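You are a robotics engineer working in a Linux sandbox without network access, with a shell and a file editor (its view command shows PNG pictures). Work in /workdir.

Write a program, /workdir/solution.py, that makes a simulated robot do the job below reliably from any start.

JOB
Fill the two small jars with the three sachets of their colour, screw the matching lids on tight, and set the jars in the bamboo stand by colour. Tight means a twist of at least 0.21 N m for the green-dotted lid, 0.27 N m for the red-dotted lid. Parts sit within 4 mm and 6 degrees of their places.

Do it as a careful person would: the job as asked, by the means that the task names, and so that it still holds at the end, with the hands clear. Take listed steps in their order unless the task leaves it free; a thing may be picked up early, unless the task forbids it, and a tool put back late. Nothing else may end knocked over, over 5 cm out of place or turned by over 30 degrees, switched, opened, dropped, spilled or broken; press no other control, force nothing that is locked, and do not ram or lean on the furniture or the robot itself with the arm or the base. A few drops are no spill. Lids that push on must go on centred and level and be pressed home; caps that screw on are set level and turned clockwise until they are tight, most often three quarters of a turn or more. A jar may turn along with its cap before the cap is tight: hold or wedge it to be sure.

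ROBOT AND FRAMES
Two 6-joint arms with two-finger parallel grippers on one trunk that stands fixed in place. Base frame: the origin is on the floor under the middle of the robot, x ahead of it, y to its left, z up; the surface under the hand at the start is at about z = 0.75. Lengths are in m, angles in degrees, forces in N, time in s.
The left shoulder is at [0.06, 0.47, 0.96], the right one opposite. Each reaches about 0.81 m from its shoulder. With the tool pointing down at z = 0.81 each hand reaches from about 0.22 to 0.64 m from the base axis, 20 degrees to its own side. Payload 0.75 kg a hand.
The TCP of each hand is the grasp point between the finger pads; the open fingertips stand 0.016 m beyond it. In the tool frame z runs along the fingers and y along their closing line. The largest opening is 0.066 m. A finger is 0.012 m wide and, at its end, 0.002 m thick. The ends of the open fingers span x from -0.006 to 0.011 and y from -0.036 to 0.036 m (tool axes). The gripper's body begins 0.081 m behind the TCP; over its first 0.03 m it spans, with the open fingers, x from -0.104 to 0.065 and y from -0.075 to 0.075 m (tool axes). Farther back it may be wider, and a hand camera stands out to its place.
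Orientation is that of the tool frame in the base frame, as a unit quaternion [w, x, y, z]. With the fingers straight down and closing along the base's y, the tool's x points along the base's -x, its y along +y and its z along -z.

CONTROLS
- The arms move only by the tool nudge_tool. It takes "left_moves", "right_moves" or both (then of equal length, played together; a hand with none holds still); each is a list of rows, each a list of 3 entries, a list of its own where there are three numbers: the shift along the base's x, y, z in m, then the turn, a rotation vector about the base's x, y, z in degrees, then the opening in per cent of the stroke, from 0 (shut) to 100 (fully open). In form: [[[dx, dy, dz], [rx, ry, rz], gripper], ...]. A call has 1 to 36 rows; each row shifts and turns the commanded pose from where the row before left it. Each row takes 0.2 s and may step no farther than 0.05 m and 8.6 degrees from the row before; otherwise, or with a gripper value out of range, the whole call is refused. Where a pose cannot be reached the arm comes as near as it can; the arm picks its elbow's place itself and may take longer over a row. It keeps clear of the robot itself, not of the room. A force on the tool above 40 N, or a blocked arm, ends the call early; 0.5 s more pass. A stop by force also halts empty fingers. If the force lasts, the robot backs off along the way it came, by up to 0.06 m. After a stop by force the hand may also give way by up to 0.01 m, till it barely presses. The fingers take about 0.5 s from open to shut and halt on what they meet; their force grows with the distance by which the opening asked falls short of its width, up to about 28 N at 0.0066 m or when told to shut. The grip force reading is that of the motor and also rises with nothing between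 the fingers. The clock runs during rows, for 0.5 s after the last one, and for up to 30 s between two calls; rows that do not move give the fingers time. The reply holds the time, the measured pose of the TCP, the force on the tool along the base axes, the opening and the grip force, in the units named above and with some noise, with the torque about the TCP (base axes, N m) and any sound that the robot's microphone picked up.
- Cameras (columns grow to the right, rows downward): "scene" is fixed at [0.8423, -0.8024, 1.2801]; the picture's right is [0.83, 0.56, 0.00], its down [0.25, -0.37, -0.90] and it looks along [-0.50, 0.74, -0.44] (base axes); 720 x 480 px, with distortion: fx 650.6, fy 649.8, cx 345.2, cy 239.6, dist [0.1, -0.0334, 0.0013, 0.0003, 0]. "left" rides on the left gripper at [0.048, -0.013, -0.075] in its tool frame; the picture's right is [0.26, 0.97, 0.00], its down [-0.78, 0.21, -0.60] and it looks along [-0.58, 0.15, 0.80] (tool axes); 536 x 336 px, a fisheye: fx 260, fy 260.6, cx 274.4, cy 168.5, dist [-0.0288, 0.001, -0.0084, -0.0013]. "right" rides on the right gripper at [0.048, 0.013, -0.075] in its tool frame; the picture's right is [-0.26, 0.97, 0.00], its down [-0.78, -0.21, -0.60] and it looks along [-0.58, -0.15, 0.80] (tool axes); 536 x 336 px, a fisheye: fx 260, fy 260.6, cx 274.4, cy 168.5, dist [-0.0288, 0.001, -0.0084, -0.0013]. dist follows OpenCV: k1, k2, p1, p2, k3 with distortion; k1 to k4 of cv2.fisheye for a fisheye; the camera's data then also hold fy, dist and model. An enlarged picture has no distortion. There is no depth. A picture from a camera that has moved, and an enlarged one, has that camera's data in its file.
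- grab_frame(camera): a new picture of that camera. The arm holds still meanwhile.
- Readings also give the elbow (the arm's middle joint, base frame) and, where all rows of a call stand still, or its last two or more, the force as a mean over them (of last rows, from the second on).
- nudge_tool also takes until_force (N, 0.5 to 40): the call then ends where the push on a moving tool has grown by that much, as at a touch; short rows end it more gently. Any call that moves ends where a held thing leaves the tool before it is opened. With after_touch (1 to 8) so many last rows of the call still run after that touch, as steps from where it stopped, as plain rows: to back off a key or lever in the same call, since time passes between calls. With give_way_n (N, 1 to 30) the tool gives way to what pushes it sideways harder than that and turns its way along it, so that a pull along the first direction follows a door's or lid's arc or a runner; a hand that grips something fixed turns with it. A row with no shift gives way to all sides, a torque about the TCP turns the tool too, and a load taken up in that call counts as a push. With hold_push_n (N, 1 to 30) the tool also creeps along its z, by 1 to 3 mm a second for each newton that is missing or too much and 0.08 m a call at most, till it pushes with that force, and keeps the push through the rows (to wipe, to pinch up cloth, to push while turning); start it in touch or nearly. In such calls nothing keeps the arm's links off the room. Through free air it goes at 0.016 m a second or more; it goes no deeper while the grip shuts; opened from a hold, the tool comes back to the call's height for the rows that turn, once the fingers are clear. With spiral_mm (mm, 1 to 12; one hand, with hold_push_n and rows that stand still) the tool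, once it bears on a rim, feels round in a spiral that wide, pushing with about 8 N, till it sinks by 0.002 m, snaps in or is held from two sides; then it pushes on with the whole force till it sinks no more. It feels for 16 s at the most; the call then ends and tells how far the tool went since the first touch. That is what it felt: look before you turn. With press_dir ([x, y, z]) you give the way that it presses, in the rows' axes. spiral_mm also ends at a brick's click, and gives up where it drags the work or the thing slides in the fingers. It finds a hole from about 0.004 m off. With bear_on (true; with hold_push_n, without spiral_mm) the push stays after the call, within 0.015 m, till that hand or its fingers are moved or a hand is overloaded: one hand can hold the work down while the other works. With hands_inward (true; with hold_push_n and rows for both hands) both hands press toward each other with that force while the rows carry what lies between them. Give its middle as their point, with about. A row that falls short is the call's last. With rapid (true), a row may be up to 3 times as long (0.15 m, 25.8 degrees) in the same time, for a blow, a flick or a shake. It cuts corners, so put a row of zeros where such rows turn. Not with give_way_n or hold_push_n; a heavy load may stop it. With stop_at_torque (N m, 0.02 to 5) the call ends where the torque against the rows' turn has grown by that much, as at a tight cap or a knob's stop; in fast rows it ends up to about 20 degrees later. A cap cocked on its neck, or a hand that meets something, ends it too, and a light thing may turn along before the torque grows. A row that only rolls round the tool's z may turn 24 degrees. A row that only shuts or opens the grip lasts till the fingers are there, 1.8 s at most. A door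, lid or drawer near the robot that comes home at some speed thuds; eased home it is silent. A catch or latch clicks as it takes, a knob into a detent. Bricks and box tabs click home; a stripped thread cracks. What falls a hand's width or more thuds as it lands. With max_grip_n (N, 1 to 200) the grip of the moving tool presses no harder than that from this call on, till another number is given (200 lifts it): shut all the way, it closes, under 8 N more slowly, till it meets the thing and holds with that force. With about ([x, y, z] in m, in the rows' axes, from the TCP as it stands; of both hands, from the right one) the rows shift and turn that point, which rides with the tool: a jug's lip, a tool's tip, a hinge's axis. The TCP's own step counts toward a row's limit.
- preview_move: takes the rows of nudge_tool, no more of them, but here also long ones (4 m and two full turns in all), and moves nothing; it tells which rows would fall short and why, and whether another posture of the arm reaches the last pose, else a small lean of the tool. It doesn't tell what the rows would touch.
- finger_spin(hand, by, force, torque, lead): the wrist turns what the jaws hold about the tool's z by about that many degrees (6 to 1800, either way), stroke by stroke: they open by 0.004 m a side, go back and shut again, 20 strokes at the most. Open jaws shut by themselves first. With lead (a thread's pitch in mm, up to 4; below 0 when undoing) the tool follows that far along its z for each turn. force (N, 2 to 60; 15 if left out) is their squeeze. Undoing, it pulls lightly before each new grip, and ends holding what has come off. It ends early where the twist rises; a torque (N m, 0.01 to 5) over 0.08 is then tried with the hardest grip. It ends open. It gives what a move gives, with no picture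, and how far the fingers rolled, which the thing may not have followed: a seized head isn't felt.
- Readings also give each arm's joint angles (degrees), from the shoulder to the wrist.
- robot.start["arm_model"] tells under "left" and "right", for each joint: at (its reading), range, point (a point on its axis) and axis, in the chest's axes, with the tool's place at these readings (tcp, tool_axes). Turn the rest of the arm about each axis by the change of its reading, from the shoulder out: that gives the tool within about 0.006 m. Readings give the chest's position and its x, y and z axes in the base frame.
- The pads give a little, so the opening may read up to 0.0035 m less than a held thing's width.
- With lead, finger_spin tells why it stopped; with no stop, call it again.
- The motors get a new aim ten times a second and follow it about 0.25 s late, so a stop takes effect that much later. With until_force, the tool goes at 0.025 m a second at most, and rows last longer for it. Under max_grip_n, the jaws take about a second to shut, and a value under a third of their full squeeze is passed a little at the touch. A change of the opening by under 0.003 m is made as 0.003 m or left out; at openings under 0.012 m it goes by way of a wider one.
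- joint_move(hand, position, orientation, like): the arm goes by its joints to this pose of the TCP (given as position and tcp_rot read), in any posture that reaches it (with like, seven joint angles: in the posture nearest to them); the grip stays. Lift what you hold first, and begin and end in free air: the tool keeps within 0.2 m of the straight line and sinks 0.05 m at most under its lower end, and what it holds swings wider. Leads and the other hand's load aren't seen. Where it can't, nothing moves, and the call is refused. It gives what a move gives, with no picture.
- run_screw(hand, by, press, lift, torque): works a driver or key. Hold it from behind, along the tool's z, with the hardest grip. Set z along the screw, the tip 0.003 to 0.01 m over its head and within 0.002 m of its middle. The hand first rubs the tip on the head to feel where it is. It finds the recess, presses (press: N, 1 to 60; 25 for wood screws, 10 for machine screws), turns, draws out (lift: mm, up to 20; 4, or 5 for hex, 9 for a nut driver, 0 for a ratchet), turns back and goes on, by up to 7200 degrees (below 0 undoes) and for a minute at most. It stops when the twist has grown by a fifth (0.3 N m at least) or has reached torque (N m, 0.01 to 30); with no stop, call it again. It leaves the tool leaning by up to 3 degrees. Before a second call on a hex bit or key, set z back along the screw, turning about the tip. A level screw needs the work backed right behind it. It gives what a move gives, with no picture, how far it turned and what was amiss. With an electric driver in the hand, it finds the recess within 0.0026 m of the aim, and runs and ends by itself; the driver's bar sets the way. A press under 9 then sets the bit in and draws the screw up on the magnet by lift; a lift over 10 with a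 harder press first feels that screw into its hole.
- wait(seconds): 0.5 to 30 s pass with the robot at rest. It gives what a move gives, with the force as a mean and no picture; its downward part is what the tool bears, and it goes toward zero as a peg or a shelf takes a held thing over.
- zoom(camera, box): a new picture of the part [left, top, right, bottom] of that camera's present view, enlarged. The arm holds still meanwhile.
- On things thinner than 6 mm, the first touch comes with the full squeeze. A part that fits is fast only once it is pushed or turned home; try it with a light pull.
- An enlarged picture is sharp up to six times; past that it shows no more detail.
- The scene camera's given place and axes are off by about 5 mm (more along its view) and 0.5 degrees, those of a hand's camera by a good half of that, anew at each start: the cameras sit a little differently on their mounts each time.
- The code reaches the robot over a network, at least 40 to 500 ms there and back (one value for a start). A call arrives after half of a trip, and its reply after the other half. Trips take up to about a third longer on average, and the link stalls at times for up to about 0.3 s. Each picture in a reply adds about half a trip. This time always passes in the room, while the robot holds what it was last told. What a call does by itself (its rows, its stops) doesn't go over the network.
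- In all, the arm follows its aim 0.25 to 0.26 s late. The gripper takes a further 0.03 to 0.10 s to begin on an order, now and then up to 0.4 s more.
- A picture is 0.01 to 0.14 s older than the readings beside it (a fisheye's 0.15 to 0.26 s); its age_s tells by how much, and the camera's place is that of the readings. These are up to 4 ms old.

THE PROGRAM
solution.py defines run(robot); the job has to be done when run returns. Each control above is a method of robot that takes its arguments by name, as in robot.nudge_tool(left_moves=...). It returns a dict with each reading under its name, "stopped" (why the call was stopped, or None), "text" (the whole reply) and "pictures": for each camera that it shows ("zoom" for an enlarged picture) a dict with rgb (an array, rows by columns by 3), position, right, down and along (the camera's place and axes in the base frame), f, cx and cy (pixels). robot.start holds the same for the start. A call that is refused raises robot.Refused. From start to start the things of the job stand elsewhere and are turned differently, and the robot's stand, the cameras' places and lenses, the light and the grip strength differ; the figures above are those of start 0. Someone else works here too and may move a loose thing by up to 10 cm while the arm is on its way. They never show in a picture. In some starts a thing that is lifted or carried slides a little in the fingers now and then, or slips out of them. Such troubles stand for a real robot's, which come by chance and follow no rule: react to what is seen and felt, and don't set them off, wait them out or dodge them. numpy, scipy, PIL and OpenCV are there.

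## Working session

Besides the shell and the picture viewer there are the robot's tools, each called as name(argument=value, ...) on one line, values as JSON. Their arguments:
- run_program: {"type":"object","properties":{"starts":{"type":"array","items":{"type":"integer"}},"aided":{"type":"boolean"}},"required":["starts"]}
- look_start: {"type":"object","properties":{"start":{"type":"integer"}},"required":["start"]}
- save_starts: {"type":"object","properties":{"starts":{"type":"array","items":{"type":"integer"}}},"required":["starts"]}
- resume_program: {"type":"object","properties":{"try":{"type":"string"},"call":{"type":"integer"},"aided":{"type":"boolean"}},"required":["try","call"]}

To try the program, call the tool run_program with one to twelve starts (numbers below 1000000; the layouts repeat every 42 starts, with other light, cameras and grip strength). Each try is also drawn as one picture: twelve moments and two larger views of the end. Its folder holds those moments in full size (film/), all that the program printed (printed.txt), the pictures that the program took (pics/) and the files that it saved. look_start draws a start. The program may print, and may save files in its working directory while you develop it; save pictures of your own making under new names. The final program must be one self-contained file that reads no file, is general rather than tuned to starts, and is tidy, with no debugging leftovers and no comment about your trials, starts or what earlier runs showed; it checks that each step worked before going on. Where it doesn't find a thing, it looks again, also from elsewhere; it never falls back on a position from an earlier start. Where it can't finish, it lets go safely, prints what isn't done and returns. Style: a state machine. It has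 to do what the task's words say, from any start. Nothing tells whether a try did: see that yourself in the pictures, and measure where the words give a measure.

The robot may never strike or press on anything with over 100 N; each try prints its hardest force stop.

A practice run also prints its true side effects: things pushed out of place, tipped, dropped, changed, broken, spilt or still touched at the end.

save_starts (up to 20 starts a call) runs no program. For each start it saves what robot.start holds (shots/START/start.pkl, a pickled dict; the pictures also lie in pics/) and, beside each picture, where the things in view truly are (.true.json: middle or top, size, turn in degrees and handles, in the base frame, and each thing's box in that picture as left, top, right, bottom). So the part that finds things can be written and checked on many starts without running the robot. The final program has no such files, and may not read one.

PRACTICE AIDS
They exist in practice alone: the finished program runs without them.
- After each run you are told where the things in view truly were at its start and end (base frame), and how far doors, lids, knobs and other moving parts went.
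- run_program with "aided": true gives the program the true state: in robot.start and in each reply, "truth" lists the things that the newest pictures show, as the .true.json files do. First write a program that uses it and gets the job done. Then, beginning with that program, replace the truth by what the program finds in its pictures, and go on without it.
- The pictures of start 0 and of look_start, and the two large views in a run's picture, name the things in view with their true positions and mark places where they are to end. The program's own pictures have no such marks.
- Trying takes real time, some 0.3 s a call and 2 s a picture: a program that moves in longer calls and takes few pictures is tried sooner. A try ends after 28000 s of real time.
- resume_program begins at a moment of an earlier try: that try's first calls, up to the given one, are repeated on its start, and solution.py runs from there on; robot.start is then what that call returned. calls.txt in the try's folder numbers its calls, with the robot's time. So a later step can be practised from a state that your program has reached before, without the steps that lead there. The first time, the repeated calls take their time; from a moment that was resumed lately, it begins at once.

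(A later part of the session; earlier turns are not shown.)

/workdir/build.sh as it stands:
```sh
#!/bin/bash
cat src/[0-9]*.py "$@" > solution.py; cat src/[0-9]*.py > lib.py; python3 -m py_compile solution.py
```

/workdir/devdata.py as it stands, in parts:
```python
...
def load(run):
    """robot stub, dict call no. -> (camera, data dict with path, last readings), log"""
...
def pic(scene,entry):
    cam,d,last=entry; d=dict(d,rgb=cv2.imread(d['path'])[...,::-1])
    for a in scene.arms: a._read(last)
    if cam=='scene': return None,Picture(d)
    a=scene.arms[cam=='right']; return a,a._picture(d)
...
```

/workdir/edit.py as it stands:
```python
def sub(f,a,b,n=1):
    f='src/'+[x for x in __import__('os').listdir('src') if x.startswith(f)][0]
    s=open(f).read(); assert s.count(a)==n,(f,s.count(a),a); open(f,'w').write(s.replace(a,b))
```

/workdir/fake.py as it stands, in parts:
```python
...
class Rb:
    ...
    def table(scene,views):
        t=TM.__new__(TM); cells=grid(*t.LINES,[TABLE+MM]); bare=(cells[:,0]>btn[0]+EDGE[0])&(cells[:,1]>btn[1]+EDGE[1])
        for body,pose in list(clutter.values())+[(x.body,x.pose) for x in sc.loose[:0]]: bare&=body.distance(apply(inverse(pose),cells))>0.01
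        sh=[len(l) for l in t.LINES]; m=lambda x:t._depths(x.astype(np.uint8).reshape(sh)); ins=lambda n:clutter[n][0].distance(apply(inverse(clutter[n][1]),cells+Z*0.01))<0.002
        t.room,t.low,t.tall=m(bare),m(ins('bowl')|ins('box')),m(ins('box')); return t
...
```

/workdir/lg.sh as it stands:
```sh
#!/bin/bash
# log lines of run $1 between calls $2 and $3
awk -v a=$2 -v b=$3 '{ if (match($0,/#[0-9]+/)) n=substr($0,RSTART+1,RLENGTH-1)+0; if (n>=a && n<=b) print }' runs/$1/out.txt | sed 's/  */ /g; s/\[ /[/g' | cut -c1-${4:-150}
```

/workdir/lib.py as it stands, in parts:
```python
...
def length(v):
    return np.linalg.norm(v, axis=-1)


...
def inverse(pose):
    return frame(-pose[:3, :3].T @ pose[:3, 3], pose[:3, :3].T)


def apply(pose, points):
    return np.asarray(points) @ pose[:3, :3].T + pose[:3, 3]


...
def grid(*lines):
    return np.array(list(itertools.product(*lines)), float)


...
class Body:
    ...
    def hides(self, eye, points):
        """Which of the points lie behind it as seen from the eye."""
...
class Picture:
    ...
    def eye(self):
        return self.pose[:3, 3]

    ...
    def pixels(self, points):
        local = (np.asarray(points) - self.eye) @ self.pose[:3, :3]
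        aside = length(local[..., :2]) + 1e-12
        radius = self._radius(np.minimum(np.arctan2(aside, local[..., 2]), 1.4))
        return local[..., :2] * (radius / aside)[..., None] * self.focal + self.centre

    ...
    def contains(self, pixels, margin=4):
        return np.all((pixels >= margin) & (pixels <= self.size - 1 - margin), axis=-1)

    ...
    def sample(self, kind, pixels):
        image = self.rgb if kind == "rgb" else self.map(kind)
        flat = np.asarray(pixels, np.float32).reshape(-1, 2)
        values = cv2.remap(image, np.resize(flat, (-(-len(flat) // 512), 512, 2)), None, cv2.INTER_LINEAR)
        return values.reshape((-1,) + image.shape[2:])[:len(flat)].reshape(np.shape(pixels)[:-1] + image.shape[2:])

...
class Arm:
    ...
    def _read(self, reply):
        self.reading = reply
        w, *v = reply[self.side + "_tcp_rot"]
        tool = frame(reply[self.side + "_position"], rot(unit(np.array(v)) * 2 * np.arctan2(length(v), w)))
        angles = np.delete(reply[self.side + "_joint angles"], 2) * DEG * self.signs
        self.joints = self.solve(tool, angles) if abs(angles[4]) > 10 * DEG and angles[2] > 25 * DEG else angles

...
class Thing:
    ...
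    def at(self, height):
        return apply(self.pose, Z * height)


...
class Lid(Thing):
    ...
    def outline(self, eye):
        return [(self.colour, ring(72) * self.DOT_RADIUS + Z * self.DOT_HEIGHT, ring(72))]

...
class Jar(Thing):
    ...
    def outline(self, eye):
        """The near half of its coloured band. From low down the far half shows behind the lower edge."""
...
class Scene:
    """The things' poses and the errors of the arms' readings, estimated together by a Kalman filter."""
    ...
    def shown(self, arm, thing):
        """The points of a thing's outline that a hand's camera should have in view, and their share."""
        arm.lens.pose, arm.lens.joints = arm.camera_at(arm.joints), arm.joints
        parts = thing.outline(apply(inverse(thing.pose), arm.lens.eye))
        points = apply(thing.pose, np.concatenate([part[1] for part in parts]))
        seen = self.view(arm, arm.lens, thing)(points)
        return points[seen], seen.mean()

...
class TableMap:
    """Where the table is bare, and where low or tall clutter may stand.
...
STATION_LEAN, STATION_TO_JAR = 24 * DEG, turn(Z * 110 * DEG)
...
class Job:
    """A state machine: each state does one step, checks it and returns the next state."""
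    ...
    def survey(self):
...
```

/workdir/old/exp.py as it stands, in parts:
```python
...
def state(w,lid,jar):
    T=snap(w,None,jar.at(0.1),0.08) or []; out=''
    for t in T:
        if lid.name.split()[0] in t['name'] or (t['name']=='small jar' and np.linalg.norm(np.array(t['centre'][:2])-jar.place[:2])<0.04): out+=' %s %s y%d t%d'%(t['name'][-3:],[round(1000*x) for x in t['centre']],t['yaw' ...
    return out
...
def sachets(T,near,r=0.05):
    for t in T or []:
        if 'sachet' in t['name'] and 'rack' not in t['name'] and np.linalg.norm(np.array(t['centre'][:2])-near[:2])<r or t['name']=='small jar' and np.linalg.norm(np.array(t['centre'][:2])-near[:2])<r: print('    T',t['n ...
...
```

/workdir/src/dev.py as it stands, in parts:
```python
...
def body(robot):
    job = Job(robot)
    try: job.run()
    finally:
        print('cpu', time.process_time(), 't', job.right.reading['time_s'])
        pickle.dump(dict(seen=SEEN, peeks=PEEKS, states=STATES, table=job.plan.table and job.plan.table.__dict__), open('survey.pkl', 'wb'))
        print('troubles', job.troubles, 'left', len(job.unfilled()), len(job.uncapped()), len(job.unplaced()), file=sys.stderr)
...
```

View /workdir/tmp/m.png

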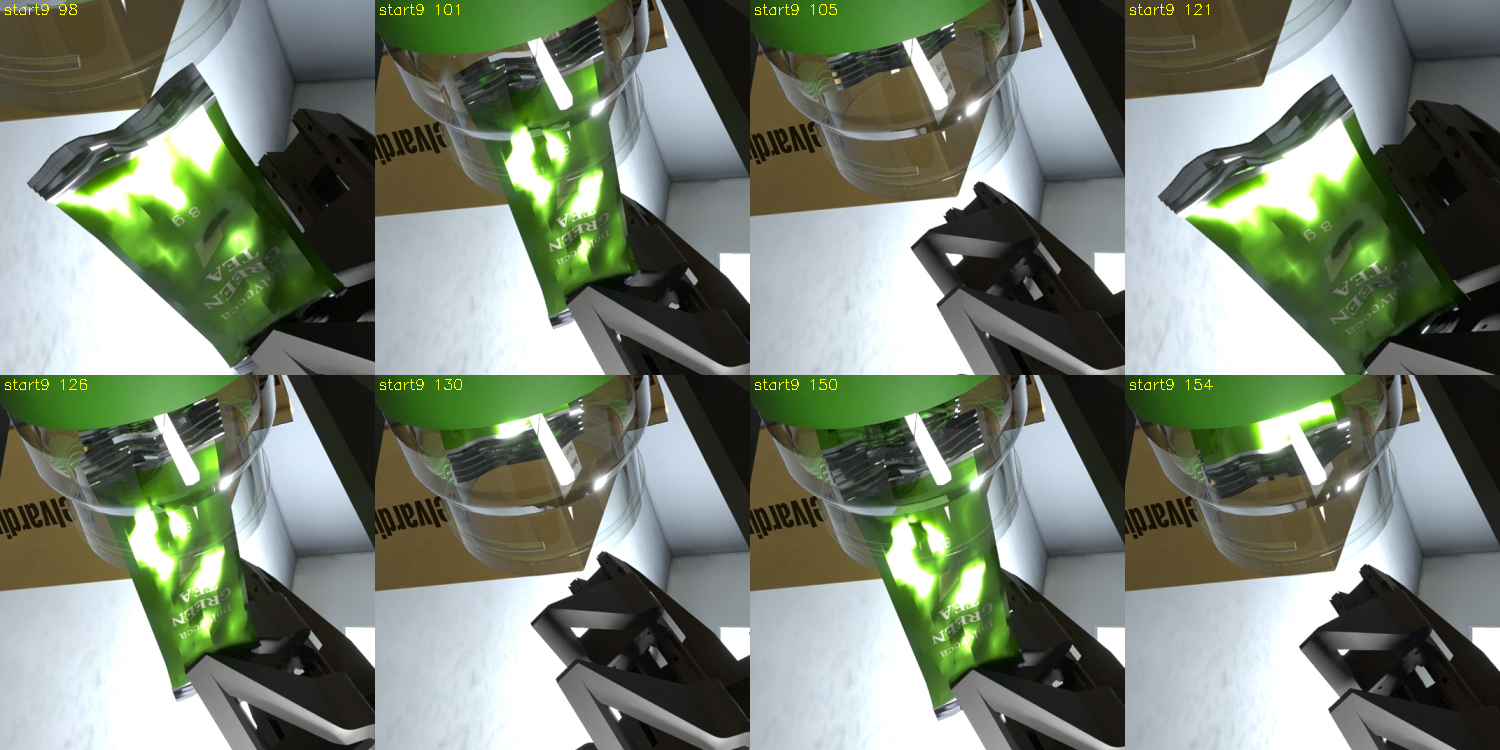

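```bash
cd /workdir && cat >> devdata.py <<'EOF'
def restore(run, call):
    """job at the last state begun at or before this call, with the arms' readings of that call"""
    r,pics,log=load('runs/'+run); job=Job(r); sc=job.scene; S=pickle.load(open('runs/'+run+'/survey.pkl','rb'))
    n,name,snap=[s for s in S['states'] if s[0]<=call][-1]; snap=pickle.loads(snap); M=sc.arms+sc.things
    sc.state[:]=snap['state']; sc.doubt=snap['doubt']
    for t,(a,h,c) in zip(sc.things,snap['things']): t.anchor,t.holder,t.colour=a,(M[h] if h is not None else None),c; t.is_missed=False
    for a,(j,c,g,l,d) in zip(sc.arms,snap['arms']): a.joints,a.command,a.grip,a.lag,a.lag_doubt=j,c,g,l,d
    last=[rep for _,_,rep in log[:call] if 'left_position' in rep][-1]
    for a in sc.arms: a._read(last)
    job.jar=snap['jar'] and sc.jars[snap['jar']]; job.sachet=None if snap['sachet'] is None else sc.sachets[snap['sachet']]; job.tight={sc.jars[c] for c in snap['tight']}
    if S['table']: job.plan.table=TableMap.__new__(TableMap); job.plan.table.__dict__.update(S['table'])
    return job,pics,log
EOF
cat > an50.py <<'EOF'
from devdata import *
for run,c in (('020_start0',92),('020_start5',96),('020_start7',107),('020_start11',105),('020_start13',93),('020_start9',97),('020_start9',120)):
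    job,pics,log=restore(run,c); sc=job.scene; arm=job.right; th=job.sachet
    pts,share=sc.shown(arm,th)
    P=apply(th.pose,np.concatenate([p[1] for p in th.outline(apply(inverse(th.pose),arm.lens.eye))]))
    px=arm.lens.pixels(P)
    print(run,share, 'inpic',arm.lens.contains(px).mean(), 'px',px.min(0),px.max(0),'jarhides',job.jar.body.hides(apply(inverse(job.jar.pose),arm.lens.eye),apply(inverse(job.jar.pose),P)).mean(), 'eye in jar',apply(inverse(job.jar.pose),arm.lens.eye)*1000, 'foot',apply(inverse(job.jar.pose),th.at(0))*1000, arm.lens.centre)
EOF
python an50.py
```

```text
020_start0 0.0 inpic 0.95 px [292.1 277.5] [363.9 333.8] jarhides 0.15 eye in jar [-84.6  10.5  46.6] foot [ -1.7  -4.8 168.3] [274.4 168.5]
020_start5 0.0 inpic 1.0 px [298.4 274.8] [368.1 330.2] jarhides 0.0 eye in jar [-86.6  11.9  44.5] foot [ -3.6  -1.5 169.1] [274.4 168.5]
020_start7 0.16666666666666666 inpic 0.9833333333333333 px [293.2 277.9] [362.8 331.5] jarhides 0.0 eye in jar [-86.7  11.9  44.8] foot [ -3.   -3.9 171.8] [274.4 168.5]
020_start11 0.0 inpic 0.95 px [293.3 280.4] [362.5 332.9] jarhides 0.0 eye in jar [-88.   13.1  41.9] foot [ -4.2  -3.8 172.3] [274.4 168.5]
020_start13 0.05 inpic 1.0 px [290.1 272.9] [359.7 328.3] jarhides 0.21666666666666667 eye in jar [-88.1  15.4  41.5] foot [  0.4  -2.1 167.1] [274.4 168.5]
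020_start9 0.6 inpic 1.0 px [297.7 267.8] [369.2 328.8] jarhides 0.0 eye in jar [-83.6   9.9  54.1] foot [ -1.3  -0.6 169. ] [274.4 168.5]
020_start9 0.5 inpic 0.9333333333333333 px [296.8 275.9] [368.9 334. ] jarhides 0.0 eye in jar [-83.8   9.9  54.5] foot [ -5.7  -1.4 170.1] [274.4 168.5]
```

```bash
cd /workdir && python - <<'EOF'
from edit import sub
sub('00','''        """Which of the points lie behind it as seen from the eye."""
        hidden = np.zeros(len(points), bool)''','''        """Which of the points lie behind it as seen from the eye. What is right by the eye is its own mount."""
        hidden, nearest = np.zeros(len(points), bool), 0.025 / length(points - eye)''')
sub('00','hidden |= (0 < enter) &','hidden |= (nearest < enter) &')
EOF
./build.sh src/dev.py; python an50.py | cut -c1-40; ./lg.sh 020_start14 255 400 170
```

```text
020_start0 0.8 inpic 0.95 px [292.1 277.
020_start5 1.0 inpic 1.0 px [298.4 274.8
020_start7 0.9833333333333333 inpic 0.98
020_start11 0.95 inpic 0.95 px [293.3 28
020_start13 0.7833333333333333 inpic 1.0
020_start9 1.0 inpic 1.0 px [297.7 267.8
020_start9 0.9333333333333333 inpic 0.93
 #257 sight l red jar OK cov 0.70 odd 2.8 saw [-1.2 -0.7 -1.5] now [286.2 -73. -0.2] y83 t0.0 ERR [-2.8 -1. -0.2] tilt 0/0.0
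 #259 settle l 2 calls [-0.3 -0.1 -0.9] [0.2 0.1 0. ] q [-58. 43. 117. 26. -66. -9.]
 #260 settle l 1 calls [0.7 0.1 -0.2] [0.1 -0.3 0. ] q [-60. 46. 107. 24. -60. -11.]
 #262 sight l red jar OK cov 0.81 odd 2.9 saw [1.1 -0.3 0. ] now [287.7 -72.7 -0.2] y85 t0.0 ERR [-2.3 -0.7 -0.2] tilt 1/0.0
#262 pick_lid red jar t 448 open 57.1 65.9
 #265 sight r red-dotted lid OK cov 1.00 odd 1.3 saw [-0.1 0.5 0.8] now [345.9 -227.6 -0.2] y-1 t0.0 ERR [-3.1 -1.6 -0.2] tilt 0/0.0
 #267 settle r 2 calls [-0.6 -0.3 -0.1] [-0.3 0. -0.2] q [41. 21. 113. -2. 45. 1.]
 #273 settle r 6 calls [-0.7 0.1 -0.2] [0.1 0.1 -0. ] q [41. 27. 114. -2. 38. 0.]
 #275 touch r [-0.4 -0.1 -2. ] [-0.1 0.4 0.1] F [1.0, 0.8, -3.8]
 #276 sight r red-dotted lid OK cov 1.00 odd 0.2 saw [0. -0.1 0.3] now [345. -227.5 28.1] y40 t0.4 ERR [-3. -1.5 0.1] tilt 0/0.4
#276 set_lid red jar t 469 open 57.3 58.1
 #278 sight r red jar OK cov 0.75 odd 6.8 saw [-3.1 -0.6 -4.4] now [287.3 -71.8 -0.4] y88 t0.1 ERR [-2.7 0.3 -1.4] tilt 1/0.1
 #279 sight r red-dotted lid OK cov 1.00 odd 0.4 saw [-0.1 -0.1 0.1] now [342.7 -82.8 254.3] y170 t19.7 ERR [-3.7 -1.3 2.8] tilt 20/19.7
 #281 sight r red-dotted lid OK cov 1.00 odd 0.2 saw [-0.5 0.5 -0.2] now [285.6 -72.8 151.4] y-150 t0.3 ERR [-2.3 0.2 2.4] tilt 1/0.3
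 #286 settle r 5 calls [-0.4 0.3 -0.1] [-0.1 -0. 0. ] q [62. 25. 85. -2. 70. -149.]
 #287 touch r [1.1 2.1 12.8] [0.9 -0.7 -0.1] F [0.0, -0.1, 15.8]
 #288 touch r [0.6 2.4 12.6] [1.3 -0.9 -0.2] F [-3.3, -5.7, 8.7]
 #289 touch r [2.6 1.4 12.5] [1.1 -0.8 -0.2] F [0.7, 0.7, 12.6]
 #290 touch r [4.2 2.7 12. ] [1.4 -1.1 -0.2] F [-0.7, -2.2, 8.7]
 #291 touch r [3.1 4.2 12. ] [1.5 -1.1 0.2] F [1.5, 4.0, 8.3]
 #292 touch r [1.1 5.1 11.9] [1.6 -0.9 0.2] F [0.1, 3.3, 10.9]
 #293 touch r [-0.4 4.1 11.9] [1.4 -0.6 0.2] F [-1.7, -1.9, 7.8]
 #294 touch r [-0. -0.3 -2.2] [-0. 0.2 0.3] F [0.5, 2.1, -2.6]
set_lid: the red-dotted lid hasn't gone over the neck
 TRUE bamboo jar stand [535. -8. 12.] -171.0 0
 TRUE small jar [545. -311. 67.] -107.0 0
 TRUE slim tea sachet [556. -312. 65.] -95.0 95
 TRUE slim tea sachet [541. -309. 65.] -95.0 95
 TRUE slim tea sachet [549. -310. 65.] -95.0 95
 TRUE small jar [291. -71. 67.] 33.0 0
 TRUE slim tea sachet [295. -67. 65.] -25.0 92
 TRUE slim tea sachet [296. -59. 65.] -25.0 92
 TRUE slim tea sachet [293. -74. 65.] -25.0 92
 TRUE green-dotted lid [374. -143. 8.] -98.0 0
 TRUE red-dotted lid [289. -71. 160.] 84.0 2
 TRUE sachet rack [352. 229. 25.] -91.0 0
#295 recover red jar t 505 open 57.1 57.8
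 #297 touch l [0.9 0.7 2.1] [-0.4 0.2 0. ] F [-0.9, 1.4, -1.4]
 #298 sight r red-dotted lid OK cov 1.00 odd 2.6 saw [-0.9 0.6 0.6] now [286.2 -71.3 154.4] y-149 t1.8 ERR [-2.7 -0.1 2.3] tilt 2/1.8
 #302 sight l stand OK cov 0.99 odd 2.7 saw [-1.1 1.4 1.6] now [532.2 -9.6 0.5] y-172 t0.1 ERR [-2.8 -1.6 0.5] tilt 0/0.1
 #303 sight l rack OK cov 0.94 odd 0.9 saw [-0.1 0.2 -0.5] now [349.3 226.7 -0.3] y-91 t0.0 ERR [-2.7 -2.3 -0.3] tilt 0/0.0
 #306 sight l green-dotted lid OK cov 1.00 odd 2.7 saw [-0.3 -1.7 3.3] now [369.6 -143.8 0.1] y-0 t0.0 ERR [-4.4 -0.8 0.1] tilt 0/0.0
 #307 sight l green jar OK cov 0.86 odd 2.9 saw [-1.6 2.5 1.9] now [540.2 -309.9 0.1] y17 t0.0 ERR [-4.8 1.1 0.1] tilt 0/0.0
 #308 sight l red jar OK cov 0.81 odd 1.3 saw [0.7 -2.2 -2.7] now [285.6 -70.8 0. ] y88 t0.0 ERR [-4.4 0.2 0. ] tilt 0/0.0
#309 choose_step red jar t 525 open 65.9 57.8
#309 steady_jar red jar t 525 open 65.9 57.8
 #314 sight l red jar OK cov 0.73 odd 2.6 saw [1. -0.1 -2.3] now [285.9 -70.8 -0.2] y89 t0.0 ERR [-4.1 0.2 -0.2] tilt 0/0.0
 #316 settle l 2 calls [-1.1 -0.6 0.7] [-0.4 0.2 0. ] q [-58. 42. 117. 26. -67. -9.]
 #321 settle l 5 calls [-0.2 0.4 -0.8] [0.3 -0.3 -0.2] q [-60. 46. 107. 25. -61. -11.]
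 #323 sight l red jar OK cov 0.77 odd 1.4 saw [0.5 -0.3 -0.3] now [286.5 -70.8 -0.2] y89 t0.0 ERR [-4.5 0.3 -0.2] tilt 0/0.0
#323 set_lid red jar t 556 open 57.3 57.8
 #325 sight r red jar OK cov 0.69 odd 4.4 saw [-0.3 -0. -3.2] now [286. -70.3 -0.3] y90 t0.1 ERR [-5.1 0.7 -0.3] tilt 0/0.1
 #326 sight r red-dotted lid OK cov 1.00 odd 0.5 saw [0. 0. 0.3] now [338.3 -81.1 254.9] y171 t21.8 ERR [-3.7 -1.6 4.4] tilt 22/21.8
 #328 sight r red-dotted lid OK cov 1.00 odd 0.3 saw [-0.5 0.8 0.1] now [286.6 -68.6 153.2] y-149 t0.1 ERR [-2.4 -0.6 3.2] tilt 1/0.1
 #337 settle r 9 calls [0.2 0.4 0.7] [0.2 0.1 0.2] q [62. 24. 87. -2. 67. -149.]
 #338 touch r [2. 1.2 13.3] [0.9 -0.7 -0.2] F [1.9, 3.1, 16.8]
 #339 touch r [0.8 0.1 13.3] [0.9 -0.8 -0.2] F [-6.9, -14.9, 8.0]
 #340 touch r [3.1 -0.9 13.1] [0.9 -1. -0.1] F [-1.8, -5.2, 9.1]
 #341 touch r [4.7 0.2 13. ] [0.9 -1.2 0.2] F [0.3, -2.4, 10.4]
 #342 touch r [4.4 2.6 12.9] [1.2 -1.1 0.2] F [3.8, 5.7, 14.0]
 #343 touch r [2.2 3.7 13. ] [1.4 -1. 0.2] F [1.4, 2.6, 10.6]
 #344 touch r [0.2 2.4 13. ] [1.3 -0.9 0.2] F [-3.1, -5.0, 8.4]
 #345 touch r [-1. -1.2 -0.9] [-0.3 0.1 0.3] F [-3.5, -7.5, -3.9]
set_lid: the red-dotted lid hasn't gone over the neck
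 TRUE bamboo jar stand [535. -8. 12.] -171.0 0
 TRUE small jar [545. -311. 67.] -107.0 0
 TRUE slim tea sachet [556. -312. 65.] -95.0 95
 TRUE slim tea sachet [541. -309. 65.] -95.0 95
 TRUE slim tea sachet [549. -310. 65.] -95.0 95
 TRUE small jar [291. -70. 67.] 34.0 0
 TRUE slim tea sachet [296. -66. 65.] -26.0 92
 TRUE slim tea sachet [297. -59. 65.] -26.0 92
 TRUE slim tea sachet [293. -73. 65.] -26.0 92
 TRUE green-dotted lid [374. -143. 8.] -98.0 0
 TRUE red-dotted lid [287. -71. 160.] 83.0 2
 TRUE sachet rack [352. 229. 25.] -91.0 0
#346 recover red jar t 597 open 57.3 57.7
 #348 touch l [-0.7 0.7 1.2] [-0.3 0.3 -0. ] F [-1.2, 1.5, -1.7]
 #349 sight r red-dotted lid OK cov 1.00 odd 2.1 saw [-0.8 0.4 0.2] now [284.5 -70.5 155.9] y-149 t1.5 ERR [-3.4 -0.3 2.9] tilt 2/1.5
 #353 sight l stand OK cov 0.97 odd 2.5 saw [-1.3 1.5 0.3] now [531.7 -9.1 0.5] y-172 t0.1 ERR [-3.3 -1.1 0.5] tilt 0/0.1
 #354 sight l rack OK cov 0.93 odd 2.0 saw [-0.5 0. 1.5] now [348.8 227. -0.4] y-91 t0.0 ERR [-3.2 -2. -0.4] tilt 0/0.0
 #357 sight l green-dotted lid OK cov 1.00 odd 2.2 saw [0.8 -1.4 2.5] now [369.2 -143.2 0.1] y-0 t0.0 ERR [-4.8 -0.2 0.1] tilt 0/0.0
 #358 sight l green jar OK cov 0.87 odd 4.7 saw [-3.8 3. 3.5] now [537.6 -305.8 0.1] y7 t0.1 ERR [-7.4 5.3 0.1] tilt 0/0.1
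 #359 sight l red jar OK cov 0.82 odd 1.8 saw [1.8 1. -0.1] now [286.2 -68.4 0. ] y94 t0.0 ERR [-4.8 1.6 0. ] tilt 0/0.0
#360 choose_step red jar t 618 open 65.9 57.7
#360 steady_jar red jar t 618 open 65.9 57.7
 #365 sight l red jar OK cov 0.72 odd 1.9 saw [0.2 -0.7 -1.9] now [286.4 -69.1 -0.1] y94 t0.0 ERR [-4.7 0.9 -0.1] tilt 0/0.0
 #366 settle l 1 calls [0.3 0.7 -0.8] [0.1 -0.1 0.3] q [-57. 42. 118. 25. -67. -9.]
 #367 settle l 1 calls [0.6 -0.5 0.3] [-0. -0.2 -0.1] q [-60. 46. 107. 25. -61. -11.]
 #369 sight l red jar OK cov 0.77 odd 1.1 saw [0.7 -0.4 -0. ] now [287.2 -69.3 -0.2] y94 t0.0 ERR [-4.9 0.7 -0.2] tilt 0/0.0
#369 set_lid red jar t 641 open 57.1 57.5
 #371 sight r red jar OK cov 0.72 odd 0.9 saw [0.3 0.4 -0.7] now [287.2 -69.1 -0.2] y94 t0.0 ERR [-4.8 0.9 -0.2] tilt 0/0.0
 #372 sight r red-dotted lid OK cov 1.00 odd 1.2 saw [0.2 0.1 0.5] now [340.3 -79.8 254.9] y171 t22.8 ERR [-4.6 -1.3 4.3] tilt 23/22.8
 #374 sight r red-dotted lid OK cov 1.00 odd 0.1 saw [-0.5 0.7 0. ] now [287.9 -66.9 153.8] y-150 t0.3 ERR [-3.1 0. 3.8] tilt 1/0.3
 #376 settle r 2 calls [-0.1 0.4 -0.1] [0.2 -0.1 -0. ] q [62. 23. 88. -3. 65. -149.]
 #377 touch r [1.3 0.9 13.1] [1.1 -1. -0. ] F [-0.3, -0.9, 12.8]
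 #378 touch r [1.3 0.2 13.6] [1.1 -0.7 -0.2] F [-4.0, -6.1, 9.3]
 #379 touch r [3.5 -0.9 13.3] [0.9 -1.1 0.2] F [-1.6, -6.1, 9.5]
 #380 touch r [4.1 0.1 13.1] [1. -1.1 0.2] F [4.5, 6.7, 12.0]
 #381 touch r [3.8 2.4 13. ] [1.4 -1. 0.2] F [3.7, 6.1, 12.4]
 #382 touch r [1.6 3.4 13. ] [1.4 -0.9 0.4] F [-0.4, 2.5, 7.7]
 #383 touch r [-0.1 0.8 4.6] [0.4 -0.3 0.5] F [2.3, 3.5, 2.5]
#383 screw_lid red jar t 671 open 57.1 57.5
```

```bash
cd /workdir && for d in runs/018* runs/019* runs/020*; do awk -v d=$d '/ set_lid /{s=1;n=0} / screw_lid | recover /{s=0} s&&/sight r .* jar/{j=$0; sub(/.*ERR/,"",j)} s&&/sight r .*lid/{l=$0; sub(/.*ERR/,"",l)} s&&/settle r/{t=$0; sub(/.*settle r/,"",t)} s&&/touch r/{n++; if(n==1){x=$0; sub(/.*touch r/,"",x); sub(/\] \[.*F/,"] F",x); sub(/\] \[.*q/,"] q",t); print substr(d,6), "jar",j,"lid",l, "set",t, "touch",x}}' $d/out.txt; done | sed 's/  */ /g; s/\[ /[/g; s/tilt [^ ]*//g'
```

```text
018_start2 jar [1.5 -1.3 0.1]  lid [0.6 -1.6 -1.3]  set 2 calls [0.2 -0.5 0.1] q [58. 21. 90. 3. 69. -150.] touch [-0.4 0. 1.4] F [0.1, -1.5, 1.4]
018_start2 jar [0.1 -1.2 -0.9]  lid [1. -1.6 -0.6]  set 2 calls [0.2 0.1 -0.1] q [52. 38. 62. 3. 81. -149.] touch [0.2 0.2 1.2] F [2.5, 3.3, 0.1]
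019_start1 jar [2. 3.8 -0. ]  lid [2.1 2.9 0.8]  set 3 calls [-0.5 0.1 -0.1] q [57. 17. 97. 1. 68. -148.] touch [-0. 1.8 11. ] F [0.6, 0.3, 9.3]
019_start1 jar [2.2 3. 0.1]  lid [2.5 2.9 1.1]  set 8 calls [-0.2 0.3 0.4] q [56. 17. 97. 1. 67. -149.] touch [0.8 0.4 3.2] F [-0.4, -0.2, -0.2]
019_start1 jar [2.3 4.3 0.1]  lid [2.3 4.3 -0.3]  set 9 calls [-0. 0.2 -0.5] q [38. 47. 45. 1. 90. -148.] touch [-0. -0.1 2.1] F [2.2, 1.0, 0.0]
019_start10 jar [-1.7 1.7 -0. ]  lid [-2. 1.7 -1. ]  set 7 calls [0.5 -0.3 -0.1] q [51. 38. 63. 1. 80. -151.] touch [-0.3 0. 1.8] F [-9.2, -9.6, -5.0]
019_start10 jar [-0.9 3.2 -0.1]  lid [-1.9 2.7 0.3]  set 9 calls [-0.5 0.4 1.4] q [43. 53. 34. 1. 93. -152.] touch [-0.5 -0.1 2.6] F [16.9, 15.9, 7.5]
019_start3 jar [1.1 -3.8 -0.7]  lid [0.4 -4.7 1. ]  set 4 calls [-0.3 -0.4 0.1] q [59. 27. 80. 3. 72. -149.] touch [1.8 -1. 2.7] F [-0.9, -2.9, 0.9]
019_start3 jar [-0.6 -3.7 0. ]  lid [-1.3 -5. 1.8]  set 9 calls [1.2 -0.3 0.3] q [41. 37. 63. 3. 79. -149.] touch [-0. -0.2 4.7] F [-8.8, -7.6, -2.8]
019_start4 jar [-3.4 -1.4 -1. ]  lid [-3. -2. -0.3]  set 2 calls [-0.2 -0.2 0.4] q [54. 11. 105. 0. 63. -147.] touch [0.9 -0.5 2. ] F [3.8, 5.5, 3.6]
019_start4 jar [-1.7 -2.1 -0. ]  lid [-2.4 -2.5 -0.2]  set 9 calls [-0.1 0.4 0.1] q [62. 29. 78. 1. 72. -147.] touch [-0.3 -0.2 2.3] F [-1.8, -3.3, -1.6]
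019_start6 jar [-0.8 4.5 -0.1]  lid [-0.7 3.7 -0. ]  set 2 calls [-0. 0.1 -0.1] q [45. 5. 114. -1. 63. -149.] touch [1.1 0.6 2.6] F [-2.5, -1.0, 0.6]
019_start6 jar [-1.3 4.3 -0.1]  lid [-1.7 4.2 -0.5]  set 9 calls [-0.7 0.2 -0.6] q [43. 10. 107. -1. 65. -150.] touch [0.1 0.6 2.4] F [0.2, 1.6, 4.7]
019_start8 jar [2. -2.7 -0.9]  lid [3.5 -3.4 0.4]  set 1 calls [-0.2 0.2 0.2] q [63. 44. 51. 0. 85. -151.] touch [0.2 0.2 2.8] F [-4.6, -9.7, -3.0]
019_start8 jar [1. -4.8 0. ]  lid [1.5 -4.1 0.6]  set 2 calls [-0.3 -0.1 0.2] q [39. 47. 45. 1. 88. -151.] touch [-0.5 0.1 2.3] F [-3.2, -4.5, -3.3]
020_start14 jar [-2.7 0.3 -1.4]  lid [-2.3 0.2 2.4]  set 5 calls [-0.4 0.3 -0.1] q [62. 25. 85. -2. 70. -149.] touch [1.1 2.1 12.8] F [0.0, -0.1, 15.8]
020_start14 jar [-5.1 0.7 -0.3]  lid [-2.4 -0.6 3.2]  set 9 calls [0.2 0.4 0.7] q [62. 24. 87. -2. 67. -149.] touch [2. 1.2 13.3] F [1.9, 3.1, 16.8]
020_start14 jar [-4.8 0.9 -0.2]  lid [-3.1 0. 3.8]  set 2 calls [-0.1 0.4 -0.1] q [62. 23. 88. -3. 65. -149.] touch [1.3 0.9 13.1] F [-0.3, -0.9, 12.8]
020_start14 jar [-5.2 0.6 -0.3]  lid [-4.4 -0.6 2.2]  set 4 calls [0.2 -0.3 0.1] q [63. 29. 77. -2. 73. -149.] touch [0.7 -0.3 3.4] F [2.0, 4.9, 3.1]
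020_start4 jar [-1.7 -0.8 -1.2]  lid [-1.3 -1.8 0. ]  set 1 calls [0.3 -0.1 -0. ] q [54. 11. 106. 0. 63. -147.] touch [1.1 -0.2 2.3] F [0.6, -0.9, -0.6]
020_start4 jar [0.7 -2.4 0. ]  lid [-0.6 -2.1 -0.2]  set 7 calls [-0.1 -0.4 -0.1] q [63. 29. 78. 0. 73. -147.] touch [-0.2 -0.1 1.1] F [0.0, -1.5, 1.0]
020_start9 jar [-3.6 -2.5 -0.1]  lid [-2.9 -2.6 -0. ]  set 9 calls [-0.3 -0.1 -0.3] q [58. 16. 98. -0. 63. -152.] touch [0.1 -0.7 2. ] F [4.6, 7.7, 5.5]
020_start9 jar [-0.8 -1.2 -0.9]  lid [-2.1 -2.3 -0.5]  set 6 calls [0.2 0.1 0.4] q [66. 39. 59. -0. 79. -152.] touch [0.4 -0.3 1.9] F [-6.7, -16.4, -8.2]
```

```bash
cd /workdir && cat > an51.py <<'EOF'
# things that jumped while no hand was near; sounds
import sys,glob,pickle,numpy as np
for run in sorted(sum((glob.glob('runs/%s_*'%a) for a in sys.argv[1:]),[])):
    log=pickle.load(open(run+'/log.pkl','rb')); st=pickle.load(open(run+'/start.pkl','rb'))
    def things(r):
        T=r.get('truth'); T=T.get('things',T) if isinstance(T,dict) else T
        return [t for t in T or [] if 'centre' in t and 'slim' not in t['name']]
    known={}; out=[]; touched=[]
    for t in things(st): known.setdefault(t['name'],[]).append(np.array(t['centre']))
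    for i,(n,k,r) in enumerate(log):
        for s in ('left','right'):
            if s+'_position' in r and r[s+'_grasp_force']>3: touched.append(np.array(r[s+'_position']))
        for key in r:
            if 'sound' in key or 'hear' in key: out.append('#%d %s %s'%(i+1,key,r[key]))
        for t in things(r):
            c=np.array(t['centre']); L=known.setdefault(t['name'],[])
            if L and min(np.linalg.norm(c-p) for p in L)>0.008:
                if not touched or min(np.linalg.norm(c-p) for p in touched)>0.06: out.append('#%d %s %s'%(i+1,t['name'],c))
            L.append(c)
    print(run[5:],out[:6])
EOF
python an51.py 018 019 020
```

```text
018_start2 []
019_start0 []
019_start1 []
019_start10 []
019_start3 []
019_start4 []
019_start5 []
019_start6 []
019_start7 []
019_start8 []
019_start9 []
020_start0 []
020_start11 []
020_start13 []
020_start14 []
020_start4 []
020_start5 []
020_start7 []
020_start9 []
```

```bash
cd /workdir && cat > an52.py <<'EOF'
from devdata import *
for run in sorted(glob.glob('runs/020*')):
    r,pics,log=load(run); sc=Scene(r); S=pickle.load(open(run+'/survey.pkl','rb')); out=[]
    for n,cam,jar,sach,col,held in S['peeks']:
        a,p=pic(sc,pics[n]); p.pose=cam; st=jar@inverse(STATION_TO_JAR)
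        if held: pts=apply(sach,grid(np.linspace(-.01,.01,7),[0],np.linspace(.03,.06,9)))
        else: pts=apply(st,grid(np.linspace(-.012,.012,7),[0],np.linspace(.126,.142,9)))
        out.append('%s%.2f'%('H' if held else 'r',np.mean(p.sample(col,p.pixels(pts))>0.4)))
    print(run,*out)
EOF
python an52.py; grep -h inside runs/020*/out.txt | cut -c1-70 | head -20
```

```text
runs/020_start0
runs/020_start11
runs/020_start13
runs/020_start14 H0.68 r0.00 H0.67 r0.00 H0.68 r0.03 H0.54 r0.00 H0.62 r0.00 H0.49 r0.00
runs/020_start4 H0.73 r0.00 H0.76 r0.00 H0.71 r0.00 H0.68 r0.00 H0.70 r0.00 H0.65 r0.00
runs/020_start5
runs/020_start7
runs/020_start9 H0.63 r0.00 H0.67 r0.00 H0.68 r0.00 H0.70 r0.00 H0.62 r0.00 H0.62 r0.00
    inside: cov 0.00 share 0.20 [0. 0. 0.] [0. 0. 0.]
    inside: cov 0.00 share 0.22 [0. 0. 0.] [0. 0. 0.]
    inside: cov 0.00 share 0.22 [0. 0. 0.] [0. 0. 0.]
    inside: cov 0.00 share 0.18 [0. 0. 0.] [0. 0. 0.]
    inside: cov 0.00 share 0.20 [0. 0. 0.] [0. 0. 0.]
    inside: cov 0.00 share 0.22 [0. 0. 0.] [0. 0. 0.]
    inside: cov 0.00 share 0.18 [0. 0. 0.] [0. 0. 0.]
    inside: cov 0.00 share 0.22 [0. 0. 0.] [0. 0. 0.]
    inside: cov 0.00 share 0.27 [ 0.9 -0.  -0. ] [ 0.  -0.7  0. ]
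    inside: cov 0.00 share 0.18 [0. 0. 0.] [0. 0. 0.]
    inside: cov 0.00 share 0.25 [ 1.6  0.  -0. ] [-0.  -0.5 -0. ]
    inside: cov 0.00 share 0.27 [1.7 0.  0. ] [-0.  -0.5 -0. ]
    inside: cov 0.00 share 0.23 [-0.1 -0.  -0. ] [ 0. -0.  0.]
    inside: cov 1.00 share 0.23 [ 2.2 -0.   0. ] [ 0.  -1.6  0. ]
    inside: cov 1.00 share 0.27 [ 2.3 -0.  -0. ] [ 0.  -1.7  0. ]
    inside: cov 0.00 share 0.15 [0. 0. 0.] [0. 0. 0.]
    inside: cov 0.00 share 0.17 [0. 0. 0.] [0. 0. 0.]
    inside: cov 0.00 share 0.20 [0. 0. 0.] [0. 0. 0.]
```

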